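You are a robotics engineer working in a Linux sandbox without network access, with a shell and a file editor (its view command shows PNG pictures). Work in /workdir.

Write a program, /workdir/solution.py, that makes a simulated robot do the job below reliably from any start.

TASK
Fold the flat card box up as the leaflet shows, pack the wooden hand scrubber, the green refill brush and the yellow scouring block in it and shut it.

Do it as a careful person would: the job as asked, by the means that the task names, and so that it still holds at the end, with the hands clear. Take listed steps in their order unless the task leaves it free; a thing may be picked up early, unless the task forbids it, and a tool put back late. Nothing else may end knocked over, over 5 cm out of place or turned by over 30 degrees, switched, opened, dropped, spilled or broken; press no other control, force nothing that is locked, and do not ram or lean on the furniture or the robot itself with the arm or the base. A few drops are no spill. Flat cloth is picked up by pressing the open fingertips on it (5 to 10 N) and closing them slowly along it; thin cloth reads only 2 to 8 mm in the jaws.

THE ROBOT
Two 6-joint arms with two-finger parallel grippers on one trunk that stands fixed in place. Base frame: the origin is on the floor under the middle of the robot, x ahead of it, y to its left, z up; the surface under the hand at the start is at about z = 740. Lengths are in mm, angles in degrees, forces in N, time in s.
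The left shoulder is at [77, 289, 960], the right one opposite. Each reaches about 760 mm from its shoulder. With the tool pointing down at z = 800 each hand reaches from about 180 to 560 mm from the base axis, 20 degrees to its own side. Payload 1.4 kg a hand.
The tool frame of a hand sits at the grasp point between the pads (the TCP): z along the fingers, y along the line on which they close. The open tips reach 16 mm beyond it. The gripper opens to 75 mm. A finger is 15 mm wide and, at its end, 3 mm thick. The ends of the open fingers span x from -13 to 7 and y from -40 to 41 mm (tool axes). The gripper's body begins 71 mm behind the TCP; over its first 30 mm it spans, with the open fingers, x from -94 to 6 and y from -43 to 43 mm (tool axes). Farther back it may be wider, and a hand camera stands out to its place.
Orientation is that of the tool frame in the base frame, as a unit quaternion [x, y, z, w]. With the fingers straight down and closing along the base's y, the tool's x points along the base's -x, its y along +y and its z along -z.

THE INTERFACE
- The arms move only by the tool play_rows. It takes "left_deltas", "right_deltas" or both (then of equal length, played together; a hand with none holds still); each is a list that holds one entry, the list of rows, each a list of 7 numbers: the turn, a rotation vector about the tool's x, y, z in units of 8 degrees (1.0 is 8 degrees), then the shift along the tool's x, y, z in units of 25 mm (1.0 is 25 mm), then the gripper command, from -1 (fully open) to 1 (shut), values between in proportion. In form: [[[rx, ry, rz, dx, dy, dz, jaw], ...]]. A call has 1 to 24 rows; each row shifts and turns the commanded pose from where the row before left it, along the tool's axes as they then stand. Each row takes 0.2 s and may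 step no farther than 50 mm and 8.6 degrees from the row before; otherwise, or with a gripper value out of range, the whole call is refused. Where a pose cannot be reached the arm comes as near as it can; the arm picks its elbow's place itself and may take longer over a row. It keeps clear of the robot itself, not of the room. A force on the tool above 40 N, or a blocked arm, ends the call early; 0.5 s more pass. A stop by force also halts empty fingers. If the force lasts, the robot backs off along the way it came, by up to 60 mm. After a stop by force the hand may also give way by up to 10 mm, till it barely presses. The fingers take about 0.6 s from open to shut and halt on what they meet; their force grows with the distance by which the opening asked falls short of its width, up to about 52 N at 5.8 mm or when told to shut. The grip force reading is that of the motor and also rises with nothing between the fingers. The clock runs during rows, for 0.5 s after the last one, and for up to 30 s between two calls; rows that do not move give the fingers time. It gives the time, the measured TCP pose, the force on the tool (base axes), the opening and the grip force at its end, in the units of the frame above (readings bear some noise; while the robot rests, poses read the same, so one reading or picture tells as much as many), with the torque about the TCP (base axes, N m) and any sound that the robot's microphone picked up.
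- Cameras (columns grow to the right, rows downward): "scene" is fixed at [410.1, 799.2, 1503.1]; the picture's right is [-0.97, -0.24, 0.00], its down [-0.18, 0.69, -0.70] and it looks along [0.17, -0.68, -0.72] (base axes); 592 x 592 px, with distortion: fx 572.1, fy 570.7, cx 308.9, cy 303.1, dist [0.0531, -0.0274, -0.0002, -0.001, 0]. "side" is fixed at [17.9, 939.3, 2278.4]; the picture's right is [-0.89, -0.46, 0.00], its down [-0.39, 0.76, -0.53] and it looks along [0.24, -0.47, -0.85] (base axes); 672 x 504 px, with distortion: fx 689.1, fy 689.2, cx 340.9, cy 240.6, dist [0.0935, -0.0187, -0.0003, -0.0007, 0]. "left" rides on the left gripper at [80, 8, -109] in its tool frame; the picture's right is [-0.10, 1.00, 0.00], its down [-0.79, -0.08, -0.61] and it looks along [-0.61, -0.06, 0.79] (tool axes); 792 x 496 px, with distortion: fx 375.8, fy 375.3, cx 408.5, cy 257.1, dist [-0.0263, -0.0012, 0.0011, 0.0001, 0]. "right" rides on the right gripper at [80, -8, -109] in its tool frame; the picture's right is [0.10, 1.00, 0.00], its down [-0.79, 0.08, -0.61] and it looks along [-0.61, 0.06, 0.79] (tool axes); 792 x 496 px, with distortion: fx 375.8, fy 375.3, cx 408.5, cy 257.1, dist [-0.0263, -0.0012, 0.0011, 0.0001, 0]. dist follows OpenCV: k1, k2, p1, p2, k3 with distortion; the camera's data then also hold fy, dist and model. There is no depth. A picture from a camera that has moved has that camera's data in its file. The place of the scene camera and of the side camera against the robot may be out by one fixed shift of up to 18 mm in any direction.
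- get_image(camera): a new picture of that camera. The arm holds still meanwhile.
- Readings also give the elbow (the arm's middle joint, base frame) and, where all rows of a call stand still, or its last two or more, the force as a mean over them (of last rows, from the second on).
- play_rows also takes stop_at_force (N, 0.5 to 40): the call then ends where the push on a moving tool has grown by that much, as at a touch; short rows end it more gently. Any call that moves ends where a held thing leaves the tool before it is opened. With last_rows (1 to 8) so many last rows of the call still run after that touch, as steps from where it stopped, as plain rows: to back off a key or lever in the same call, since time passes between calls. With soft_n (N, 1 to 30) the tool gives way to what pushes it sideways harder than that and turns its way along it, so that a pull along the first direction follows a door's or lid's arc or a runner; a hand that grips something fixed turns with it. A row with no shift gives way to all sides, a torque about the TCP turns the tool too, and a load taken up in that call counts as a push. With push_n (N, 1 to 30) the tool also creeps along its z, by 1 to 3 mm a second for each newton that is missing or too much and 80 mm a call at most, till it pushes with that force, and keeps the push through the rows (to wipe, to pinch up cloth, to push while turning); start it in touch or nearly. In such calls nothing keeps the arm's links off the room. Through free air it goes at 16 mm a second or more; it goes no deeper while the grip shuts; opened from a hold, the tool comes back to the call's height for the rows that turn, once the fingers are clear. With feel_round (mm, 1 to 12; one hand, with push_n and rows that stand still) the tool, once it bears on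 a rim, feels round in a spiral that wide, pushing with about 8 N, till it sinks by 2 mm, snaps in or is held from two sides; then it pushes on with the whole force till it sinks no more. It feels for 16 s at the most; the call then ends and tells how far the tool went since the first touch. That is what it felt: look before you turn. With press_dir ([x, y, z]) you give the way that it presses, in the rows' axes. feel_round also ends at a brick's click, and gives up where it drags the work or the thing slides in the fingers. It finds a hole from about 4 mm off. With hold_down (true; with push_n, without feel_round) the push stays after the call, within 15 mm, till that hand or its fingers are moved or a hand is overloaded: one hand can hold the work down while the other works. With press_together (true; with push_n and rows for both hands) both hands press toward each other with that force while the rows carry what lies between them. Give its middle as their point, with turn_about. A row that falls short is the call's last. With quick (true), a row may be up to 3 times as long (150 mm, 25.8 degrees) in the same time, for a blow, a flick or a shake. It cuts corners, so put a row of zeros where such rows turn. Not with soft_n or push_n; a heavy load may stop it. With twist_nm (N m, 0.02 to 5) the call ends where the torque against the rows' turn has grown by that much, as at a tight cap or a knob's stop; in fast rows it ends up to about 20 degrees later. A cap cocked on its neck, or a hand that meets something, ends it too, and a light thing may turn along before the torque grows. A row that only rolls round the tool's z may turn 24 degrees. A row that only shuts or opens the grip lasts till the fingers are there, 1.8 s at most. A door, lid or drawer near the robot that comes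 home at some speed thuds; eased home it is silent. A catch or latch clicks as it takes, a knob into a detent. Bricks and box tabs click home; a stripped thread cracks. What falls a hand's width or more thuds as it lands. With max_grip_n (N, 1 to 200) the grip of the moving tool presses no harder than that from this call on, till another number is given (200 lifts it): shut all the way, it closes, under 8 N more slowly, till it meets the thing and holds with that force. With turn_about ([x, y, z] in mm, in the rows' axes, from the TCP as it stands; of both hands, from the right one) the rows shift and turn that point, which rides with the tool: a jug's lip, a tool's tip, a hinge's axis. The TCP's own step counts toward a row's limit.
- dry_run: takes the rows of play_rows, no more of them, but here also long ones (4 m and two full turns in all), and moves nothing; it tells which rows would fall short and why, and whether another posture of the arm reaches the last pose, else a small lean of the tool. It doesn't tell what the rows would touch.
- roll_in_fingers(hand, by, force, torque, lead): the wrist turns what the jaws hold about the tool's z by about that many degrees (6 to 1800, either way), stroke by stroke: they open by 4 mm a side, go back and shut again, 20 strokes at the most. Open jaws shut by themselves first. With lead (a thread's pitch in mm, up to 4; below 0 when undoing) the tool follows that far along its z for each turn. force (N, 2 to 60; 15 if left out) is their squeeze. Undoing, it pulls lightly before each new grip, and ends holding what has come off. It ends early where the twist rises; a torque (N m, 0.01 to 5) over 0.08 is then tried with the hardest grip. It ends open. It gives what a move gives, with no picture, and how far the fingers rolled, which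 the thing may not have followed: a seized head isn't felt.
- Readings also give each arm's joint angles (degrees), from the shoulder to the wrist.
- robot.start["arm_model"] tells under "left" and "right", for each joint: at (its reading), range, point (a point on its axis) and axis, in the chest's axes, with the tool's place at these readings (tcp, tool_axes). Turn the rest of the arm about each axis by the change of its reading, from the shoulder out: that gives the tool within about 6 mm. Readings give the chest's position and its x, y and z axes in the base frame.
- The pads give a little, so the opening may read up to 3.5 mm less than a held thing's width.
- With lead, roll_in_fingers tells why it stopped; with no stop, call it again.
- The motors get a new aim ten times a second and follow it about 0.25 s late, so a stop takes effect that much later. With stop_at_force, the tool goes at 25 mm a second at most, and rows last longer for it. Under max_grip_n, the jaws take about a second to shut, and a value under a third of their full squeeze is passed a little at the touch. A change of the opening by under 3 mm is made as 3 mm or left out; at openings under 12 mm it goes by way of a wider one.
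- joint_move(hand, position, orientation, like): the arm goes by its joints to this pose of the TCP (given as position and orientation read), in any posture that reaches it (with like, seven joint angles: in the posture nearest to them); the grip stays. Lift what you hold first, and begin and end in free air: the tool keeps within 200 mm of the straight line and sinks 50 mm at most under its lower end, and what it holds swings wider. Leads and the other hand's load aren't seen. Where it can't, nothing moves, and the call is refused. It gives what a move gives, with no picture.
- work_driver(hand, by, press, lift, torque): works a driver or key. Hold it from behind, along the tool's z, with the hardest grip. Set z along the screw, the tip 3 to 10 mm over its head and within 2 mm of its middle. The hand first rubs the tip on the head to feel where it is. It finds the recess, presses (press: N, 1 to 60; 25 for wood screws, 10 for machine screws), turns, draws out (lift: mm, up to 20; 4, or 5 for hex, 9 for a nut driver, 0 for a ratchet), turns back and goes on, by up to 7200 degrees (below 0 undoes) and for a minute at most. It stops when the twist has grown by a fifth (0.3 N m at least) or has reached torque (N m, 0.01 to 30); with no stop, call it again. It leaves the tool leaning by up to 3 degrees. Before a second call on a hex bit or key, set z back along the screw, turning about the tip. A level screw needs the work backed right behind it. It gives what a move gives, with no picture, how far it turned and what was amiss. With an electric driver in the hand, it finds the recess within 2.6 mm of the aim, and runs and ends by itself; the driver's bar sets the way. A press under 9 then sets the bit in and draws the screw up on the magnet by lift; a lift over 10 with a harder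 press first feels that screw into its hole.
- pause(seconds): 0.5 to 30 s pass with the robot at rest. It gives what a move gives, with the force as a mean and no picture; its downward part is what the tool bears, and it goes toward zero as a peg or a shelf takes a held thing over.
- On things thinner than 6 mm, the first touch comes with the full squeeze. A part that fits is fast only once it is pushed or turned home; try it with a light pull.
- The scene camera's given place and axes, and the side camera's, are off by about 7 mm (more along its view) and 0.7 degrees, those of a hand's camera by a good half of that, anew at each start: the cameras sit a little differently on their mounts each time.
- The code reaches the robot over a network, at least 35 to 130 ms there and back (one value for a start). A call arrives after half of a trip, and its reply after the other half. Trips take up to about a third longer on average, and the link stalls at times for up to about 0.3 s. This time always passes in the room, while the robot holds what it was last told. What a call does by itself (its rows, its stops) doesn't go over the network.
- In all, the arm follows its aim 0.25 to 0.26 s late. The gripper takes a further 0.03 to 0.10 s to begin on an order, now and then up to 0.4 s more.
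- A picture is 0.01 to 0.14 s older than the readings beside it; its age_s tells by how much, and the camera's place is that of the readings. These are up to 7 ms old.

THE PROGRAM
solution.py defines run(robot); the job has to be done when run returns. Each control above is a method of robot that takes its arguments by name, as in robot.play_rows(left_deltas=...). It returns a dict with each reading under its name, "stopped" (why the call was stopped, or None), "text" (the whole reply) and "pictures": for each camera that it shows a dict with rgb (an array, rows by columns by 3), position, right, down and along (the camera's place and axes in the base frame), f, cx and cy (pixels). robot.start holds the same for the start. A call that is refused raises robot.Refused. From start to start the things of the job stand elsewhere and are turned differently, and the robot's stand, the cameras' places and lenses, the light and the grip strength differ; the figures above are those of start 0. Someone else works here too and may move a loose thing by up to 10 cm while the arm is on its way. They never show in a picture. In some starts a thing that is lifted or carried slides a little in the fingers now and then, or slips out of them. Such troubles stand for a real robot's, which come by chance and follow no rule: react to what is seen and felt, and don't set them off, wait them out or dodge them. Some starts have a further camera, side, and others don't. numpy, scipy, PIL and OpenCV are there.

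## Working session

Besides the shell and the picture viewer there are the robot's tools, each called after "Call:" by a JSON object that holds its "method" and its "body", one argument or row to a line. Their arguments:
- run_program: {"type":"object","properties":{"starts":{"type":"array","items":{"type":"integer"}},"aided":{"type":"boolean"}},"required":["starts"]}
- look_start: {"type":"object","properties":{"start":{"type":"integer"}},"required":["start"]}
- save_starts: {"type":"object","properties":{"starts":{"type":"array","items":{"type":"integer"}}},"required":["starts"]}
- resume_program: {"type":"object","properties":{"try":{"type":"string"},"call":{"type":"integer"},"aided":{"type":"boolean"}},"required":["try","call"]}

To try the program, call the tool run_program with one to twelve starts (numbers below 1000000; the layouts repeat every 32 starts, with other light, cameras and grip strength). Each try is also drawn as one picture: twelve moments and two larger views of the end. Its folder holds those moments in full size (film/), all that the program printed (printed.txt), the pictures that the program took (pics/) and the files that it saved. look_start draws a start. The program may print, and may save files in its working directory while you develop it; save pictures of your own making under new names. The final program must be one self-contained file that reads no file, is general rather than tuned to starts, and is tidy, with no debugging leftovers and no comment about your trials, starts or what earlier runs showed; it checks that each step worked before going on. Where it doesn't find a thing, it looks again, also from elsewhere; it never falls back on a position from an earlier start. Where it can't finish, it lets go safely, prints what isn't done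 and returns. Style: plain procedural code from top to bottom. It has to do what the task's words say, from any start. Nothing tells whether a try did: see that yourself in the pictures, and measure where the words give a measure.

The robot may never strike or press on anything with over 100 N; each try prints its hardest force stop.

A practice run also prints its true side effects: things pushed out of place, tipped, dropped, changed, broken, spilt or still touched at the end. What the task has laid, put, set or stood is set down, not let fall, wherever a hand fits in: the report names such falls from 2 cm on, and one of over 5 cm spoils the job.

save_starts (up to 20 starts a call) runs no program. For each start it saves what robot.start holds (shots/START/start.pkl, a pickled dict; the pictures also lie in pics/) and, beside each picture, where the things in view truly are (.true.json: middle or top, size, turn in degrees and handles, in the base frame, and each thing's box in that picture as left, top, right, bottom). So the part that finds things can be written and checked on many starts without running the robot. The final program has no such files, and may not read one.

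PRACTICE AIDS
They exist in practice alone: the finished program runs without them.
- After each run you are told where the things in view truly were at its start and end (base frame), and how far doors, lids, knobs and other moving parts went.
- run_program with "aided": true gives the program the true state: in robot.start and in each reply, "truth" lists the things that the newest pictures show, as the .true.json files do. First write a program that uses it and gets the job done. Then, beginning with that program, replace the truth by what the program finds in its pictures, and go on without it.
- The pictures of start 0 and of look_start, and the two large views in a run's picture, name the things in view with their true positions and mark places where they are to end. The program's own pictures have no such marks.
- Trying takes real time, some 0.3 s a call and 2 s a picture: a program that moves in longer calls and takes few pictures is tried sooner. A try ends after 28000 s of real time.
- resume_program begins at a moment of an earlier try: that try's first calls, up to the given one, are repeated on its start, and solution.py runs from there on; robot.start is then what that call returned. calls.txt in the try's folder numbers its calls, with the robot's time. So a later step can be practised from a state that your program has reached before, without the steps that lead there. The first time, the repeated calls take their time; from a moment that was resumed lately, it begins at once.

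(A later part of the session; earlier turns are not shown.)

```bash
cd /workdir; cd dev; cat parts.txt; wc -l *.py | tail -50; cat b.sh
```

```text
a_geom.py b_move.py c_model.py g_see.py h_start.py i_items.py j_look.py d_fold.py e_pack.py f_shut.py k_main.py
   193 a_geom.py
   161 b_move.py
   275 c_model.py
     9 cl.py
   568 d_fold.py
    11 draw.py
    11 ds.py
   131 e_pack.py
     8 ed.py
    81 f_shut.py
   210 g_see.py
   171 h_start.py
    62 harness.py
    80 i_items.py
    55 j_look.py
   108 k_main.py
    36 maps.py
    33 mk0.py
    30 mock.py
    38 mock2.py
    10 off.py
    15 realviews.py
    14 sheet.py
     8 sub.py
    12 t1.py
    15 t2.py
    11 t3.py
    19 t4.py
     9 t5.py
     6 t6.py
    16 t7.py
    16 t8.py
    12 t9.py
    28 vlib.py
    11 vs.py
    16 x1.py
  2489 total
#!/bin/bash
# b.sh [STOP] [RUN STEP]   (env SHOWS=0 to skip the debug pictures)
cd /workdir/dev; r=None; [ -n "$2" ] && r="('$2', $3)"
{ cat $(cat parts.txt) harness.py; echo "STOP, RESUME, SHOWS = ${1:-None}, $r, ${SHOWS:-1}"; [ -n "$EXTRA" ] && cat $EXTRA; } > ../solution.py; python3 -m py_compile ../solution.py; python3 -m pyflakes ../solution.py 2>/dev/null
```

```bash
cd /workdir/dev; cat a_geom.py b_move.py
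```

```text
import cv2
import numpy as np
from scipy.ndimage import binary_closing, binary_fill_holes, binary_opening, distance_transform_edt, map_coordinates
from scipy.optimize import least_squares
from scipy.spatial.distance import cdist
from scipy.spatial.transform import Rotation

HANDS = ('left', 'right')
SIDE = {'left': 1, 'right': -1}
OTHER = {'left': 'right', 'right': 'left'}
TABLE = 740.
S = {}  # what is known so far: the robot, each hand, the box


class Setback(Exception):
    """A step did not work."""


# ---------------------------------------------------------------- poses (4 x 4, any batch shape)

def vec(*parts):
    return np.stack(np.broadcast_arrays(*[np.asarray(p, float) for p in parts]), -1)


def shift(t):
    t = np.asarray(t, float)
    T = np.zeros(t.shape[:-1] + (4, 4)) + np.eye(4)
    T[..., :3, 3] = t
    return T


def turn(v):
    """Rotation by a rotation vector in degrees."""
    v = np.radians(v)
    T = shift(0 * v)
    T[..., :3, :3] = Rotation.from_rotvec(v.reshape(-1, 3)).as_matrix().reshape(v.shape + (3,))
    return T


def turn_of(T):
    return np.degrees(Rotation.from_matrix(T[:3, :3]).as_rotvec())


def axis_turn(i, j, angle):
    a = np.radians(angle)
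    T = np.zeros(np.shape(a) + (4, 4)) + np.eye(4)
    T[..., i, i] = T[..., j, j] = np.cos(a)
    T[..., j, i] = np.sin(a)
    T[..., i, j] = -np.sin(a)
    return T


def rx(angle):
    return axis_turn(1, 2, angle)


def ry(angle):
    return axis_turn(2, 0, angle)


def rz(angle):
    return axis_turn(0, 1, angle)


def inv(T):
    return np.linalg.inv(T)


def apply(T, X):
    """Carries the points X (n x 3, or one) by T."""
    X = np.asarray(X, float)
    t = T[..., :3, 3] if X.ndim == 1 else T[..., None, :3, 3]
    return X @ np.swapaxes(T[..., :3, :3], -1, -2) + t


def between(A, B, t):
    t = np.asarray(t, float)[..., None]
    return shift(t * (B - A)[:3, 3]) @ A @ turn(t * turn_of(inv(A) @ B))


def nudge(x, about):
    return shift(x[:3] + about) @ turn(x[3:6]) @ shift(-about)


def norm(v):
    return np.linalg.norm(v, axis=-1)


def cosd(a):
    return np.cos(np.radians(a))


def sind(a):
    return np.sin(np.radians(a))


def atand(y, x):
    return np.degrees(np.arctan2(y, x))


def wrap(a):
    return (a + 180) % 360 - 180


def first(items):
    return items[0]


def join(*groups):
    return [np.concatenate(parts) for parts in zip(*groups)]


def leaning(P):
    """Tool orientations from rows of (lean toward x, lean toward y, roll): where the wrist goes."""
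    return turn(vec(-P[..., 1], P[..., 0], 0)) @ rz(P[..., 2]) @ DOWN


def backed(T, distance):
    return T @ shift([0, 0, -distance])


DOWN = ry(180)


# ---------------------------------------------------------------- the arm

LIMITS = np.array([[-148, 173], [-88, 118], [25, 175], [-88, 88], [2, 178], [-118, 118]], float)
UPPER, FORE, WRIST, TOOL = 264., np.array([245., 0, 60]), 74., np.array([44., 0, 166.25])
FRICTION = np.array([.42, 1.3, .9, .85, .85, .65])  # degrees of lag at which a joint starts to move
STIFFNESS = np.radians([80, 80, 80, 10, 10, 10]) * 1000  # N mm a degree
FLEX = .1  # share of a load's deflection that the links add to the motors'
TIP = np.array([1.3, 0, 15.5])  # between the fingertips, tool frame


def shoulder(h):
    return np.array([60., 300 * SIDE[h], 960])


def links(h, q):
    """Frames of the six joints and of the TCP."""
    s, q = SIDE[h], np.moveaxis(np.asarray(q, float), -1, 0)
    F = [shift(shoulder(h)) @ rz(-s * q[0])]
    F.append(F[-1] @ shift([20, 0, 0]) @ ry(q[1]))
    F.append(F[-1] @ shift([0, 0, UPPER]) @ ry(q[2] - 90))
    F.append(F[-1] @ shift(FORE) @ ry(q[3] - 90))
    F.append(F[-1] @ shift([0, 0, -WRIST]) @ rx(s * (q[4] - 90)))
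    F.append(F[-1] @ rz(s * q[5]))
    return F + [F[-1] @ DOWN @ shift(TOOL)]


def fk(h, q):
    return links(h, q)[6]


def jacobian(h, q, point):
    """Shift (mm) and turn of a point of the tool for each radian of each joint."""
    F, s = links(h, q), SIDE[h]
    axes = [f[..., :3, i] * k for f, i, k in zip(F, (2, 1, 1, 1, 0, 2), (-s, 1, 1, 1, s, s))]
    shifts = [np.cross(axis, apply(F[6], point) - f[..., :3, 3]) for f, axis in zip(F, axes)]
    return np.concatenate([np.stack(shifts, -1), np.stack(axes, -1)], -2)


def ik(h, T):
    s, w = SIDE[h], apply(T, -TOOL) - shoulder(h)
    heading = atand(w[..., 1], w[..., 0])
    L = rz(-heading) @ T
    roll = np.degrees(np.arcsin(np.clip(L[..., 1, 2], -1, 1)))
    pitch = atand(-L[..., 0, 2], -L[..., 2, 2])
    out = norm(w[..., :2]) - 20 + WRIST * sind(pitch)
    up = w[..., 2] + WRIST * cosd(pitch)
    d, fore = np.hypot(out, up), norm(FORE)
    q2 = atand(out, up) - np.degrees(np.arccos(np.clip((UPPER**2 + d * d - fore**2) / (2 * UPPER * d), -1, 1)))
    elbow = np.degrees(np.arccos(np.clip((UPPER**2 + fore**2 - d * d) / (2 * UPPER * fore), -1, 1)))
    q3 = 180 + atand(FORE[2], FORE[0]) - elbow - np.maximum(d - UPPER - fore, 0)
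    M = rx(-roll) @ ry(-pitch) @ L @ DOWN
    return vec(-s * heading, q2, q3, pitch + 180 - q2 - q3, 90 + s * roll, s * atand(M[..., 1, 0], M[..., 0, 0]))


def margin(q):
    return np.minimum(q - LIMITS[:, 0], LIMITS[:, 1] - q).min(-1)


def true_pose(h, q=None, cal=None):
    """Where the TCP really is. cal holds the joints' offsets and the shifts of shoulder and tool."""
    cal = S[h]['cal'] if cal is None else cal
    q = S[h]['q'] - FLEX * S[h]['load'] if q is None else q
    return shift(cal[6:9]) @ fk(h, q + cal[:6]) @ shift(cal[9:])


def joints(h, T):
    cal = S[h]['cal']
    return ik(h, shift(-cal[6:9]) @ T @ shift(-cal[9:])) - cal[:6]


# ---------------------------------------------------------------- moving

def read_pose(h):
    T = shift(S['reply'][h + '_position'])
    T[:3, :3] = Rotation.from_quat(S['reply'][h + '_orientation']).as_matrix()
    return T


def listen(reply):
    S['clicks'] += str(reply.get('heard')).count('click')


def read(reply):
    """Takes in a reply; the pose reading refines the rounded joint angles."""
    S['reply'] = reply
    listen(reply)
    for h in HANDS:
        q = np.delete(reply[h + '_joint angles'], 2)
        T, T0 = read_pose(h), fk(h, q)
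        miss = np.r_[(T - T0)[:3, 3], np.radians(turn_of(T @ inv(T0)))]
        weight = np.repeat([10, 1000], 3)
        A = np.vstack([np.radians(jacobian(h, q, np.zeros(3))) * weight[:, None], np.eye(6) * 30])
        S[h]['q'] = q + np.linalg.lstsq(A, np.r_[miss * weight, np.zeros(6)], rcond=None)[0]


def relax(h):
    """Commands the pose in which the arm stands: after a stop its last command is unknown."""
    hand, reply = S[h], S['reply']
    hand['command'], hand['load'] = hand['q'].copy(), np.zeros(6)
    try:
        read(S['robot'].joint_move(hand=h, position=list(reply[h + '_position']),
                                   orientation=list(reply[h + '_orientation']), like=list(reply[h + '_joint angles'])))
    except S['robot'].Refused:
        debug('REFUSED')
        read(S['robot'].pause(seconds=.5))


def send(h, commands, gaps=None, insist=True, **options):
    """Plays joint commands, one a row (more where the step is long), with the openings in mm."""
    hand, rows, path = S[h], [], [S[h]['command']]
    for i, q in enumerate(commands):
        q = np.clip(q, LIMITS[:, 0] + [1, 1, -9, 1, 1, 1], LIMITS[:, 1] - 1)
        step = inv(fk(h, path[-1])) @ fk(h, q)
        n = int(max(norm(step[:3, 3]) / 42, norm(turn_of(step)) / 7.5)) + 1
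        path += list(np.linspace(path[-1], q, n + 1)[1:])
        if gaps is not None:
            hand['gap'] = float(gaps[min(i, len(gaps) - 1)])
        T = fk(h, path[-n - 1:])
        for step in inv(T[:-1]) @ T[1:]:
            rows.append(np.r_[turn_of(step) / 8, step[:3, 3] / 25, 1 - hand['gap'] / 37.5].tolist())
    for i in range(0, len(rows), 24):
        hand['command'] = path[min(i + 24, len(rows))]
        read(S['robot'].play_rows(**{h + '_deltas': [rows[i:i + 24]]}, **options))
        debug_reply()
        stopped, text = S['reply']['stopped'], S['reply']['text']
        if stopped or 'out of reach' in text:
            harmless = insist and ('held thing' in stopped if stopped else 'from this posture' in text)
            for arm in (OTHER[h], h):
                wanted, load = S[arm]['command'], S[arm]['load']
                relax(arm)
                if harmless or insist and arm != h:
                    send(arm, [wanted] * 2, insist=False)
                    S[arm]['load'] = load
            if not harmless:
                raise Setback(f'the {h} arm was held up')


def load_for(h, q, force, point=TIP):
    """The joints' deflection with which a point of the tool pushes with this force."""
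    return (np.asarray(force, float)[..., None] * jacobian(h, q, point)[..., :3, :]).sum(-2) / STIFFNESS


def follow(h, path, gaps=None, load=0., tail=2):
    """Runs through joint positions, with the lag of friction and of a load added in advance."""
    hand, commands = S[h], []
    last = hand['q'] - FLEX * hand['load']
    drag = np.clip((hand['command'] - hand['q'] - hand['load']) / FRICTION, -1, 1)
    loads = np.broadcast_to(load, np.shape(path))
    for q, load in zip(path, loads):
        drag = np.clip(drag + (q - last) / .15 + (load - hand['load']) / FRICTION, -1, 1)
        commands.append(q + FRICTION * drag + (1 + FLEX) * load)
        last, hand['load'] = q, load
    send(h, commands + commands[-1:] * tail, gaps)


def settle(h, q):
    """Takes out what is left of the lag, in free air."""
    hand = S[h]
    for _ in range(4):
        if norm(apply(fk(h, q), TIP) - apply(fk(h, hand['q']), TIP)) < 1.2:
            break
        miss, lag = q - hand['q'], hand['command'] - hand['q']
        command = np.where(lag * np.sign(miss) > .75 * FRICTION, hand['command'] + .9 * miss,
                           q + .85 * FRICTION * np.sign(miss))
        send(h, [np.where(np.abs(miss) < .08, hand['command'], command)] * 2)


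def line(h, T, step=15):
    A = true_pose(h)
    swing = np.abs(joints(h, T) - joints(h, A))
    n = int(max(norm((T - A)[:3, 3]) / step, norm(turn_of(inv(A) @ T)) / 6, *swing[:4] / 3)) + 1
    return joints(h, between(A, T, np.arange(1, n + 1) / n))


def go(h, T, step=15, gap=None, force=(0, 0, 0), point=TIP, exact=False):
    """Moves along a straight line; a force builds up on the way, an earlier one fades."""
    path = line(h, T, step)
    load = np.linspace(S[h]['load'], load_for(h, path[-1], force, point), len(path) + 1)[1:]
    follow(h, path, None if gap is None else [gap], load)
    if exact:
        settle(h, path[-1])


def slack(h, q):
    """The force at the fingertips that each joint's friction stands for."""
    return np.linalg.pinv(np.swapaxes(jacobian(h, q, TIP), -1, -2))[..., :3, :] * STIFFNESS * FRICTION


def split_load(h, q, load, point):
    """A load as a force at this point of the tool, and what that leaves over."""
    force = np.linalg.lstsq(load_for(h, q, np.eye(3), point).T, load, rcond=None)[0]
    return force, np.clip(load - load_for(h, q, force, point), -2, 2)


def lag(h, q, point):
    """How far a point of the tool is from where these joint angles would put it."""
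    miss = apply(fk(h, q), point) - apply(fk(h, S[h]['q'] - FLEX * S[h]['load']), point)
    if norm(miss) > 30:
        raise Setback(f'the {h} hand is far off its path')
    return miss


def push(h, poses, ways, force, gaps=None, most=12., point=TIP):
    """Moves through poses while pushing along these ways. Gives the force that the lag at the end calls for."""
    path = joints(h, poses)
    loads = load_for(h, path, ways, point)
    follow(h, path, gaps, force * loads, tail=1)
    give = ways[-1] @ jacobian(h, path[-1], point)[:3] @ np.radians(loads[-1])
    force = np.clip(force + .8 * lag(h, path[-1], point) @ ways[-1] / give, 0, most)
    follow(h, path[-1:], None, force * loads[-1], tail=1)
    return force


def servo(h, poses, gaps=None, most=12., gain=.8, point=TIP):
    """Moves through poses against a load, which is learnt from the lag and kept under most (N)."""
    path = joints(h, poses)
    force, rest = split_load(h, S[h]['q'], S[h]['load'], point)
    follow(h, path, gaps, load_for(h, path, force, point) + rest, tail=1)
    lag(h, path[-1], point)
    force, rest = split_load(h, path[-1], (1 + gain * FLEX) * S[h]['load'] + gain * (path[-1] - S[h]['q']), point)
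    follow(h, path[-1:], None, load_for(h, path[-1], force * min(1, most / (norm(force) + 1e-6)), point) + rest, tail=1)
    return norm(force)


def set_gap(h, gap, grip=200):
    send(h, [S[h]['command']] * 5, [gap], max_grip_n=grip)


def opening(h):
    return S['reply'][h + '_finger_gap']
```

```bash
cd /workdir/dev; cat c_model.py
```

```text
# ---------------------------------------------------------------- the box
# The blank's frame has its origin under the middle of the base, y toward the lid and z up. A panel has a parent,
# the direction in which it leaves its crease, the crease's distance and an outline. A state of the box gives its
# place (x, y, yaw), how far it is tipped onto its back and each panel's angle; the values may be arrays.

CARD = 3.
PLACE = ('x', 'y', 'yaw')
UP = np.array([0, 0, 1.])


def mirrored(half):
    return half + [(-x, y) for x, y in half[::-1]]


PANELS = {
    'base': (None, (0, 0), 0, mirrored([(96.5, -76.6), (96.5, 76.4)])),
    'front wall': ('base', (0, -1), 76.6, mirrored([(97, -129.8), (97, -76.6)])),
    'wall top': ('front wall', (0, -1), 129.8, mirrored([(94.5, -136.6), (94.5, -129.8)])),
    'inner wall': ('wall top', (0, -1), 136.6, mirrored([(93, -187.3), (94.3, -136.6)])),
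    'back wall': ('base', (0, 1), 76.4, mirrored([(97, 76.4), (97, 129.3)])),
    'lid': ('back wall', (0, 1), 129.3, mirrored([(92, 129.3), (92, 272.2)])),
    'lid flap': ('lid', (0, 1), 272.2, mirrored([(88, 272.2), (77, 317)])),
}
for hand_name in HANDS:
    sx = -SIDE[hand_name]
    for part, parent, way, crease, outline in (
            ('side', 'base', (sx, 0), 96.5, [(96.5, -74), (150, -74), (150, 74), (96.5, 74)]),
            ('front ear', hand_name + ' side', (0, -1), 73.2,
             [(100, -132), (139.5, -132), (148, -112.5), (148, -73.2), (100, -73.2)]),
            ('back ear', hand_name + ' side', (0, 1), 73.2,
             [(100, 73.2), (148, 73.2), (148, 112.5), (139.5, 132), (100, 132)]),
            ('lid wing', 'lid', (sx, 0), 92,
             [(92, 132), (103, 137), (115, 147), (126, 160), (133, 172), (137, 185), (137, 248), (92, 265)])):
        PANELS[hand_name + ' ' + part] = (parent, way, crease, [(sx * x, y) for x, y in outline[::sx]])

SIDES, EARS, WINGS = ([name for name in PANELS if name.endswith(kind)] for kind in ('side', 'ear', 'wing'))

# On the flat blank: x out along the panel, y along its crease, z up.
CREASES = {name: rz(atand(dy, dx)) @ shift([distance, 0, CARD / 2]) for name, (_, (dx, dy), distance, _) in PANELS.items()}


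def state(changes):
    return {**S['box'], **changes}


def stages(changes, at):
    """The states at these places along a chain of changes; place 0 is the present state."""
    chain = [S['box']]
    for change in changes:
        chain.append({**chain[-1], **change})
    return {key: np.interp(at, np.arange(len(chain)), [box[key] for box in chain]) for key in S['box']}


def blank_pose(box=None):
    box = box or S['box']
    return shift(vec(box['x'], box['y'], TABLE)) @ rz(box['yaw'])


def folded(name, angle):
    return CREASES[name] @ ry(-np.asarray(angle, float)) @ inv(CREASES[name])


def panel_poses(box=None):
    """For each panel, what carries it from the flat blank to its place in the robot's frame."""
    box = box or S['box']
    poses = {'base': blank_pose(box) @ folded('back wall', -box['tip'])}
    for name, (parent, *_) in PANELS.items():
        if parent:
            poses[name] = poses[parent] @ folded(name, box[name])
    return poses


def plane(name, box=None):
    """The crease frame of a panel, turned with the panel."""
    return panel_poses(box)[name] @ CREASES[name]


def hinge(name):
    """The crease frame of a panel as it would be with the panel unfolded."""
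    return plane(name, state({name: 0}))


def face(name, box, radius, along=0., off=0.):
    """The point at a distance off from the outer face of a panel."""
    return (plane(name, box) @ shift(vec(radius, along, -CARD / 2 - np.asarray(off, float))))[..., :3, 3]


def lying():
    return [name for name, T in panel_poses().items() if T[2, 2] > .99 and T[2, 3] < TABLE + 15]


# ---------------------------------------------------------------- clearance (the arm as a set of balls)

FINGER_SECTIONS = [(15.5, -4.2, 6.8, 2.4), (-13, -26, 8.6, 7), (-29, -38.5, 9, 12), (-47, -62, 10, 19),
                   (-64, -94, 10, 27)]  # z, least x, most x, thickness
GRID = vec(*np.mgrid[100:1001:5, -600:751:5], TABLE)  # places on the table
TIP_BALLS = 18  # the first balls are those of the fingers' ends


def finger_section(z):
    sections = np.array(FINGER_SECTIONS[::-1])
    return [np.interp(z, sections[:, 0], sections[:, i]) for i in (1, 2, 3)]


def tool_balls(h):
    """Rows of middle, radius and the way in which the ball moves as the jaws open."""
    balls = []
    for z, n in ((12, 3), (0, 3), (-13, 3), (-28, 3), (-45, 4), (-63, 5)):
        x0, x1, thick = finger_section(z)
        r = thick / 2 + .5
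        balls += [(x, s * thick / 2, z, r, s) for x in np.linspace(x0 + r, x1 - r, n) for s in (1, -1)]
    balls += [(x, y, -87, 18, 0) for x in (-78, -44, -10) for y in (-27, 0, 27)]
    balls += [(-44, 0, z, 31, 0) for z in (-115, -145, -175)]
    balls += [(x, 0, -120, 8, 0) for x in (0, 20, 40, 60)] + [(87, 8 * SIDE[h], -117, 18, 0)]
    return np.array(balls)


TOOL_BALLS = {h: tool_balls(h) for h in HANDS}
LINK_BALLS = [(4, np.array([(64, 0, 0, 37)])), (3, np.array([(0, 0, 0, 44)])),
              (2, np.array([(0, 0, 0, 50)] + [(x, 0, 60, 38) for x in (40, 90, 140, 190)])),
              (1, np.array([(0, 0, z, 42) for z in (70, 135, 200)]))]


def arm_balls(h, q, gap):
    """Middles and radii."""
    F, tool = links(h, q + S[h]['cal'][:6]), TOOL_BALLS[h]
    middles = [apply(F[6], tool[:, :3] + vec(0, np.multiply.outer(gap, tool[:, 4]) / 2, 0))]
    middles += [apply(F[i], balls[:, :3]) for i, balls in LINK_BALLS]
    return np.concatenate(middles, -2) + S[h]['cal'][6:9], np.concatenate([tool[:, 3]] + [b[:, 3] for _, b in LINK_BALLS])


def box_distance(points, box=None, skip=()):
    least = np.full(points.shape[:-1], 1e6)
    for name, T in panel_poses(box).items():
        if name not in skip:
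            outline = np.array(PANELS[name][3])
            X = apply(inv(T), points)
            X -= np.clip(X, np.r_[outline.min(0), 0], np.r_[outline.max(0), CARD])
            least = np.minimum(least, np.einsum('...i,...i', X, X))
    return np.sqrt(least)


def body_distance(points):
    """To the plate that carries the arms, and to the trunk below it."""
    plate = np.hypot(np.maximum(points[..., 0] - 196, 0), np.maximum(np.abs(points[..., 2] - 853) - 45, 0))
    return np.minimum(plate, np.hypot(np.maximum(norm(points[..., :2]) - 120, 0), np.maximum(points[..., 2] - 853, 0)))


def cell_of(points):
    return (points[..., :2] - GRID[0, 0, :2]) / 5


def room_distance(points):
    """To the robot's body and to what stands on the table."""
    i, j = np.moveaxis(np.clip(cell_of(points) + .5, 0, np.array(GRID.shape[:2]) - 1).astype(int), -1, 0)
    least = body_distance(points)
    for height, beside in S['clutter']:
        least = np.minimum(least, np.hypot(beside[i, j], np.maximum(points[..., 2] - TABLE - height, 0)))
    return least


def arm_distance(points, balls):
    middles, radii = balls
    parts = np.array_split(points.reshape(-1, 3), points.size // 1000 + 1)
    return np.concatenate([(cdist(part, middles) - radii).min(1) for part in parts]).reshape(points.shape[:-1])


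def other_arm(h):
    return arm_balls(OTHER[h], S[OTHER[h]]['q'], opening(OTHER[h]))


def clearance(h, q, gap, box=None, other=None, skip=(), tips=True):
    """Least distance of the arm from box, room and other arm. With tips False the fingers' ends may touch box and
    table, and with 'tray' among what to skip they may go in among the things there."""
    middles, radii = arm_balls(h, q, gap)
    near, room = np.minimum(box_distance(middles, box, skip), middles[..., 2] - TABLE), room_distance(middles)
    near[..., :0 if tips else TIP_BALLS] = room[..., :TIP_BALLS * ('tray' in skip)] = 1e3
    apart = arm_distance(middles, other) - 12 if other else 1e3
    return (np.minimum(np.minimum(near, room), apart) - radii).min(-1)


RIM = {name: np.array([(*X, 0) for a, b in zip(outline, np.roll(outline, 1, 0))
                       for X in np.linspace(a, b, int(norm(b - a) / 40) + 1, endpoint=False)])
       for name, (*_, outline) in PANELS.items()}


def box_middle(box=None):
    """The centre of mass."""
    areas = {name: cv2.contourArea(np.float32(outline)) for name, (*_, outline) in PANELS.items()}
    return sum(areas[name] * apply(T, RIM[name].mean(0)) for name, T in panel_poses(box).items()) / sum(areas.values())


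def box_room(box):
    """How far the box is from anything in the room, and from tipping over the table's edge."""
    rooms = [room_distance(apply(T, RIM[name])).min(-1) for name, T in panel_poses(box).items()]
    return np.min(rooms + [box_middle(box)[..., 0] - S['edge'] - 30], 0)


def search(score, low, high):
    """The best set of parameters within bounds, and its score; score takes many sets at once."""
    rng = np.random.default_rng(S['attempt'])
    low, high = np.array(low, float), np.array(high, float)
    X = rng.uniform(low, high, (400, len(low)))
    for spread in (.2, .12, .08, .05, .03, .02):
        best = X[np.argsort(-score(X))[:8]]
        X = np.vstack([best, np.clip(np.repeat(best, 12, 0) + rng.normal(0, spread, (96, len(low))) * (high - low),
                                     low, high)])
    scores = score(X)
    return X[scores.argmax()], scores.max()


def merit(q, clear, wanted=12):
    """0 where the joints and the clearance leave enough to spare, about -1 where they leave nothing."""
    return np.minimum(margin(q) / 10 - 1, 0) + np.minimum(clear / wanted - 1, 0)


def stand_off(h, T, distance):
    """The pose so far back along the fingers; at the edge of its reach the hand tilts about the fingertips."""
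    def poses(P):
        return backed(T, distance) @ shift(TIP) @ turn(P) @ shift(-TIP)

    def spare(P):
        q = joints(h, poses(P))
        middles, radii = arm_balls(h, q, 0)
        return np.minimum(margin(q) - 4, 0) + np.minimum((body_distance(middles) - radii).min(-1), 0) / 3

    if spare(np.zeros(3)) == 0:
        return backed(T, distance)
    return poses(search(lambda P: spare(P) - norm(P) / 5, [-25] * 3, [25] * 3)[0])


def back_off(h, distance):
    go(h, stand_off(h, true_pose(h), distance))


PARKED = np.array([-30, 0, 95, 70, 90, 0.])


def travel(h, goal, gap=None):
    """Takes the arm through free air to these joint angles, by a detour where need be."""
    middles, radii = arm_balls(h, goal, 75)
    if 'holds' not in S[OTHER[h]] and (arm_distance(middles, other_arm(h)) - radii).min() < 45:
        park(OTHER[h])
    start, other = S[h]['q'], other_arm(h)
    gaps = {opening(h), opening(h) if gap is None else gap}
    rng = np.random.default_rng(0)

    def clear(q):
        return np.min([clearance(h, q, g, other=other) for g in gaps], 0)

    t = np.linspace(0, 1, 25)[:, None]
    rise = min(norm(middles - arm_balls(h, start, 75)[0]).max() / 3, 150) * t[:, 0]
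    wanted = np.minimum(np.minimum(clear(start) + rise, clear(goal) + rise[::-1]) - 2, 25)
    routes = [np.broadcast_to(start, (25, 6)) + t * (goal - start)]
    for size in (4, 8, 16, 30, 45):
        if (clear(routes[0]) >= wanted).all():
            break
        bends = rng.normal(0, size, (2, 60, 1, 6))
        tries = routes[0] + 6 * t * (1 - t) * (bends[0] * t + bends[1] * (1 - t))
        tries = np.concatenate([routes[0][None], np.clip(tries, LIMITS[:, 0] + 2, LIMITS[:, 1] - 2)])
        length = norm(np.diff(tries, axis=1)).sum(1)
        routes = tries[np.argsort(length / 100 - np.minimum(clear(tries) - wanted, 0).min(1))]
    if (clear(routes[0]) - wanted).min() < -8:
        debug('TRAVEL tight', h, (clear(routes[0]) - wanted).min())
    route = routes[0]
    along = np.r_[0, np.cumsum(np.abs(np.diff(route, axis=0)).max(1) + 1e-6)]
    n = int(along[-1] / 5) + 3
    at = along[-1] * (.6 * np.arange(1, n + 1) / n + .4 * sind(90 * np.arange(1, n + 1) / n)**2)
    follow(h, vec(*[np.interp(at, along, joint) for joint in route.T]), None if gap is None else [gap])


def park(h):
    if np.abs(S[h]['q'] - PARKED).max() > 4:
        travel(h, PARKED)
```

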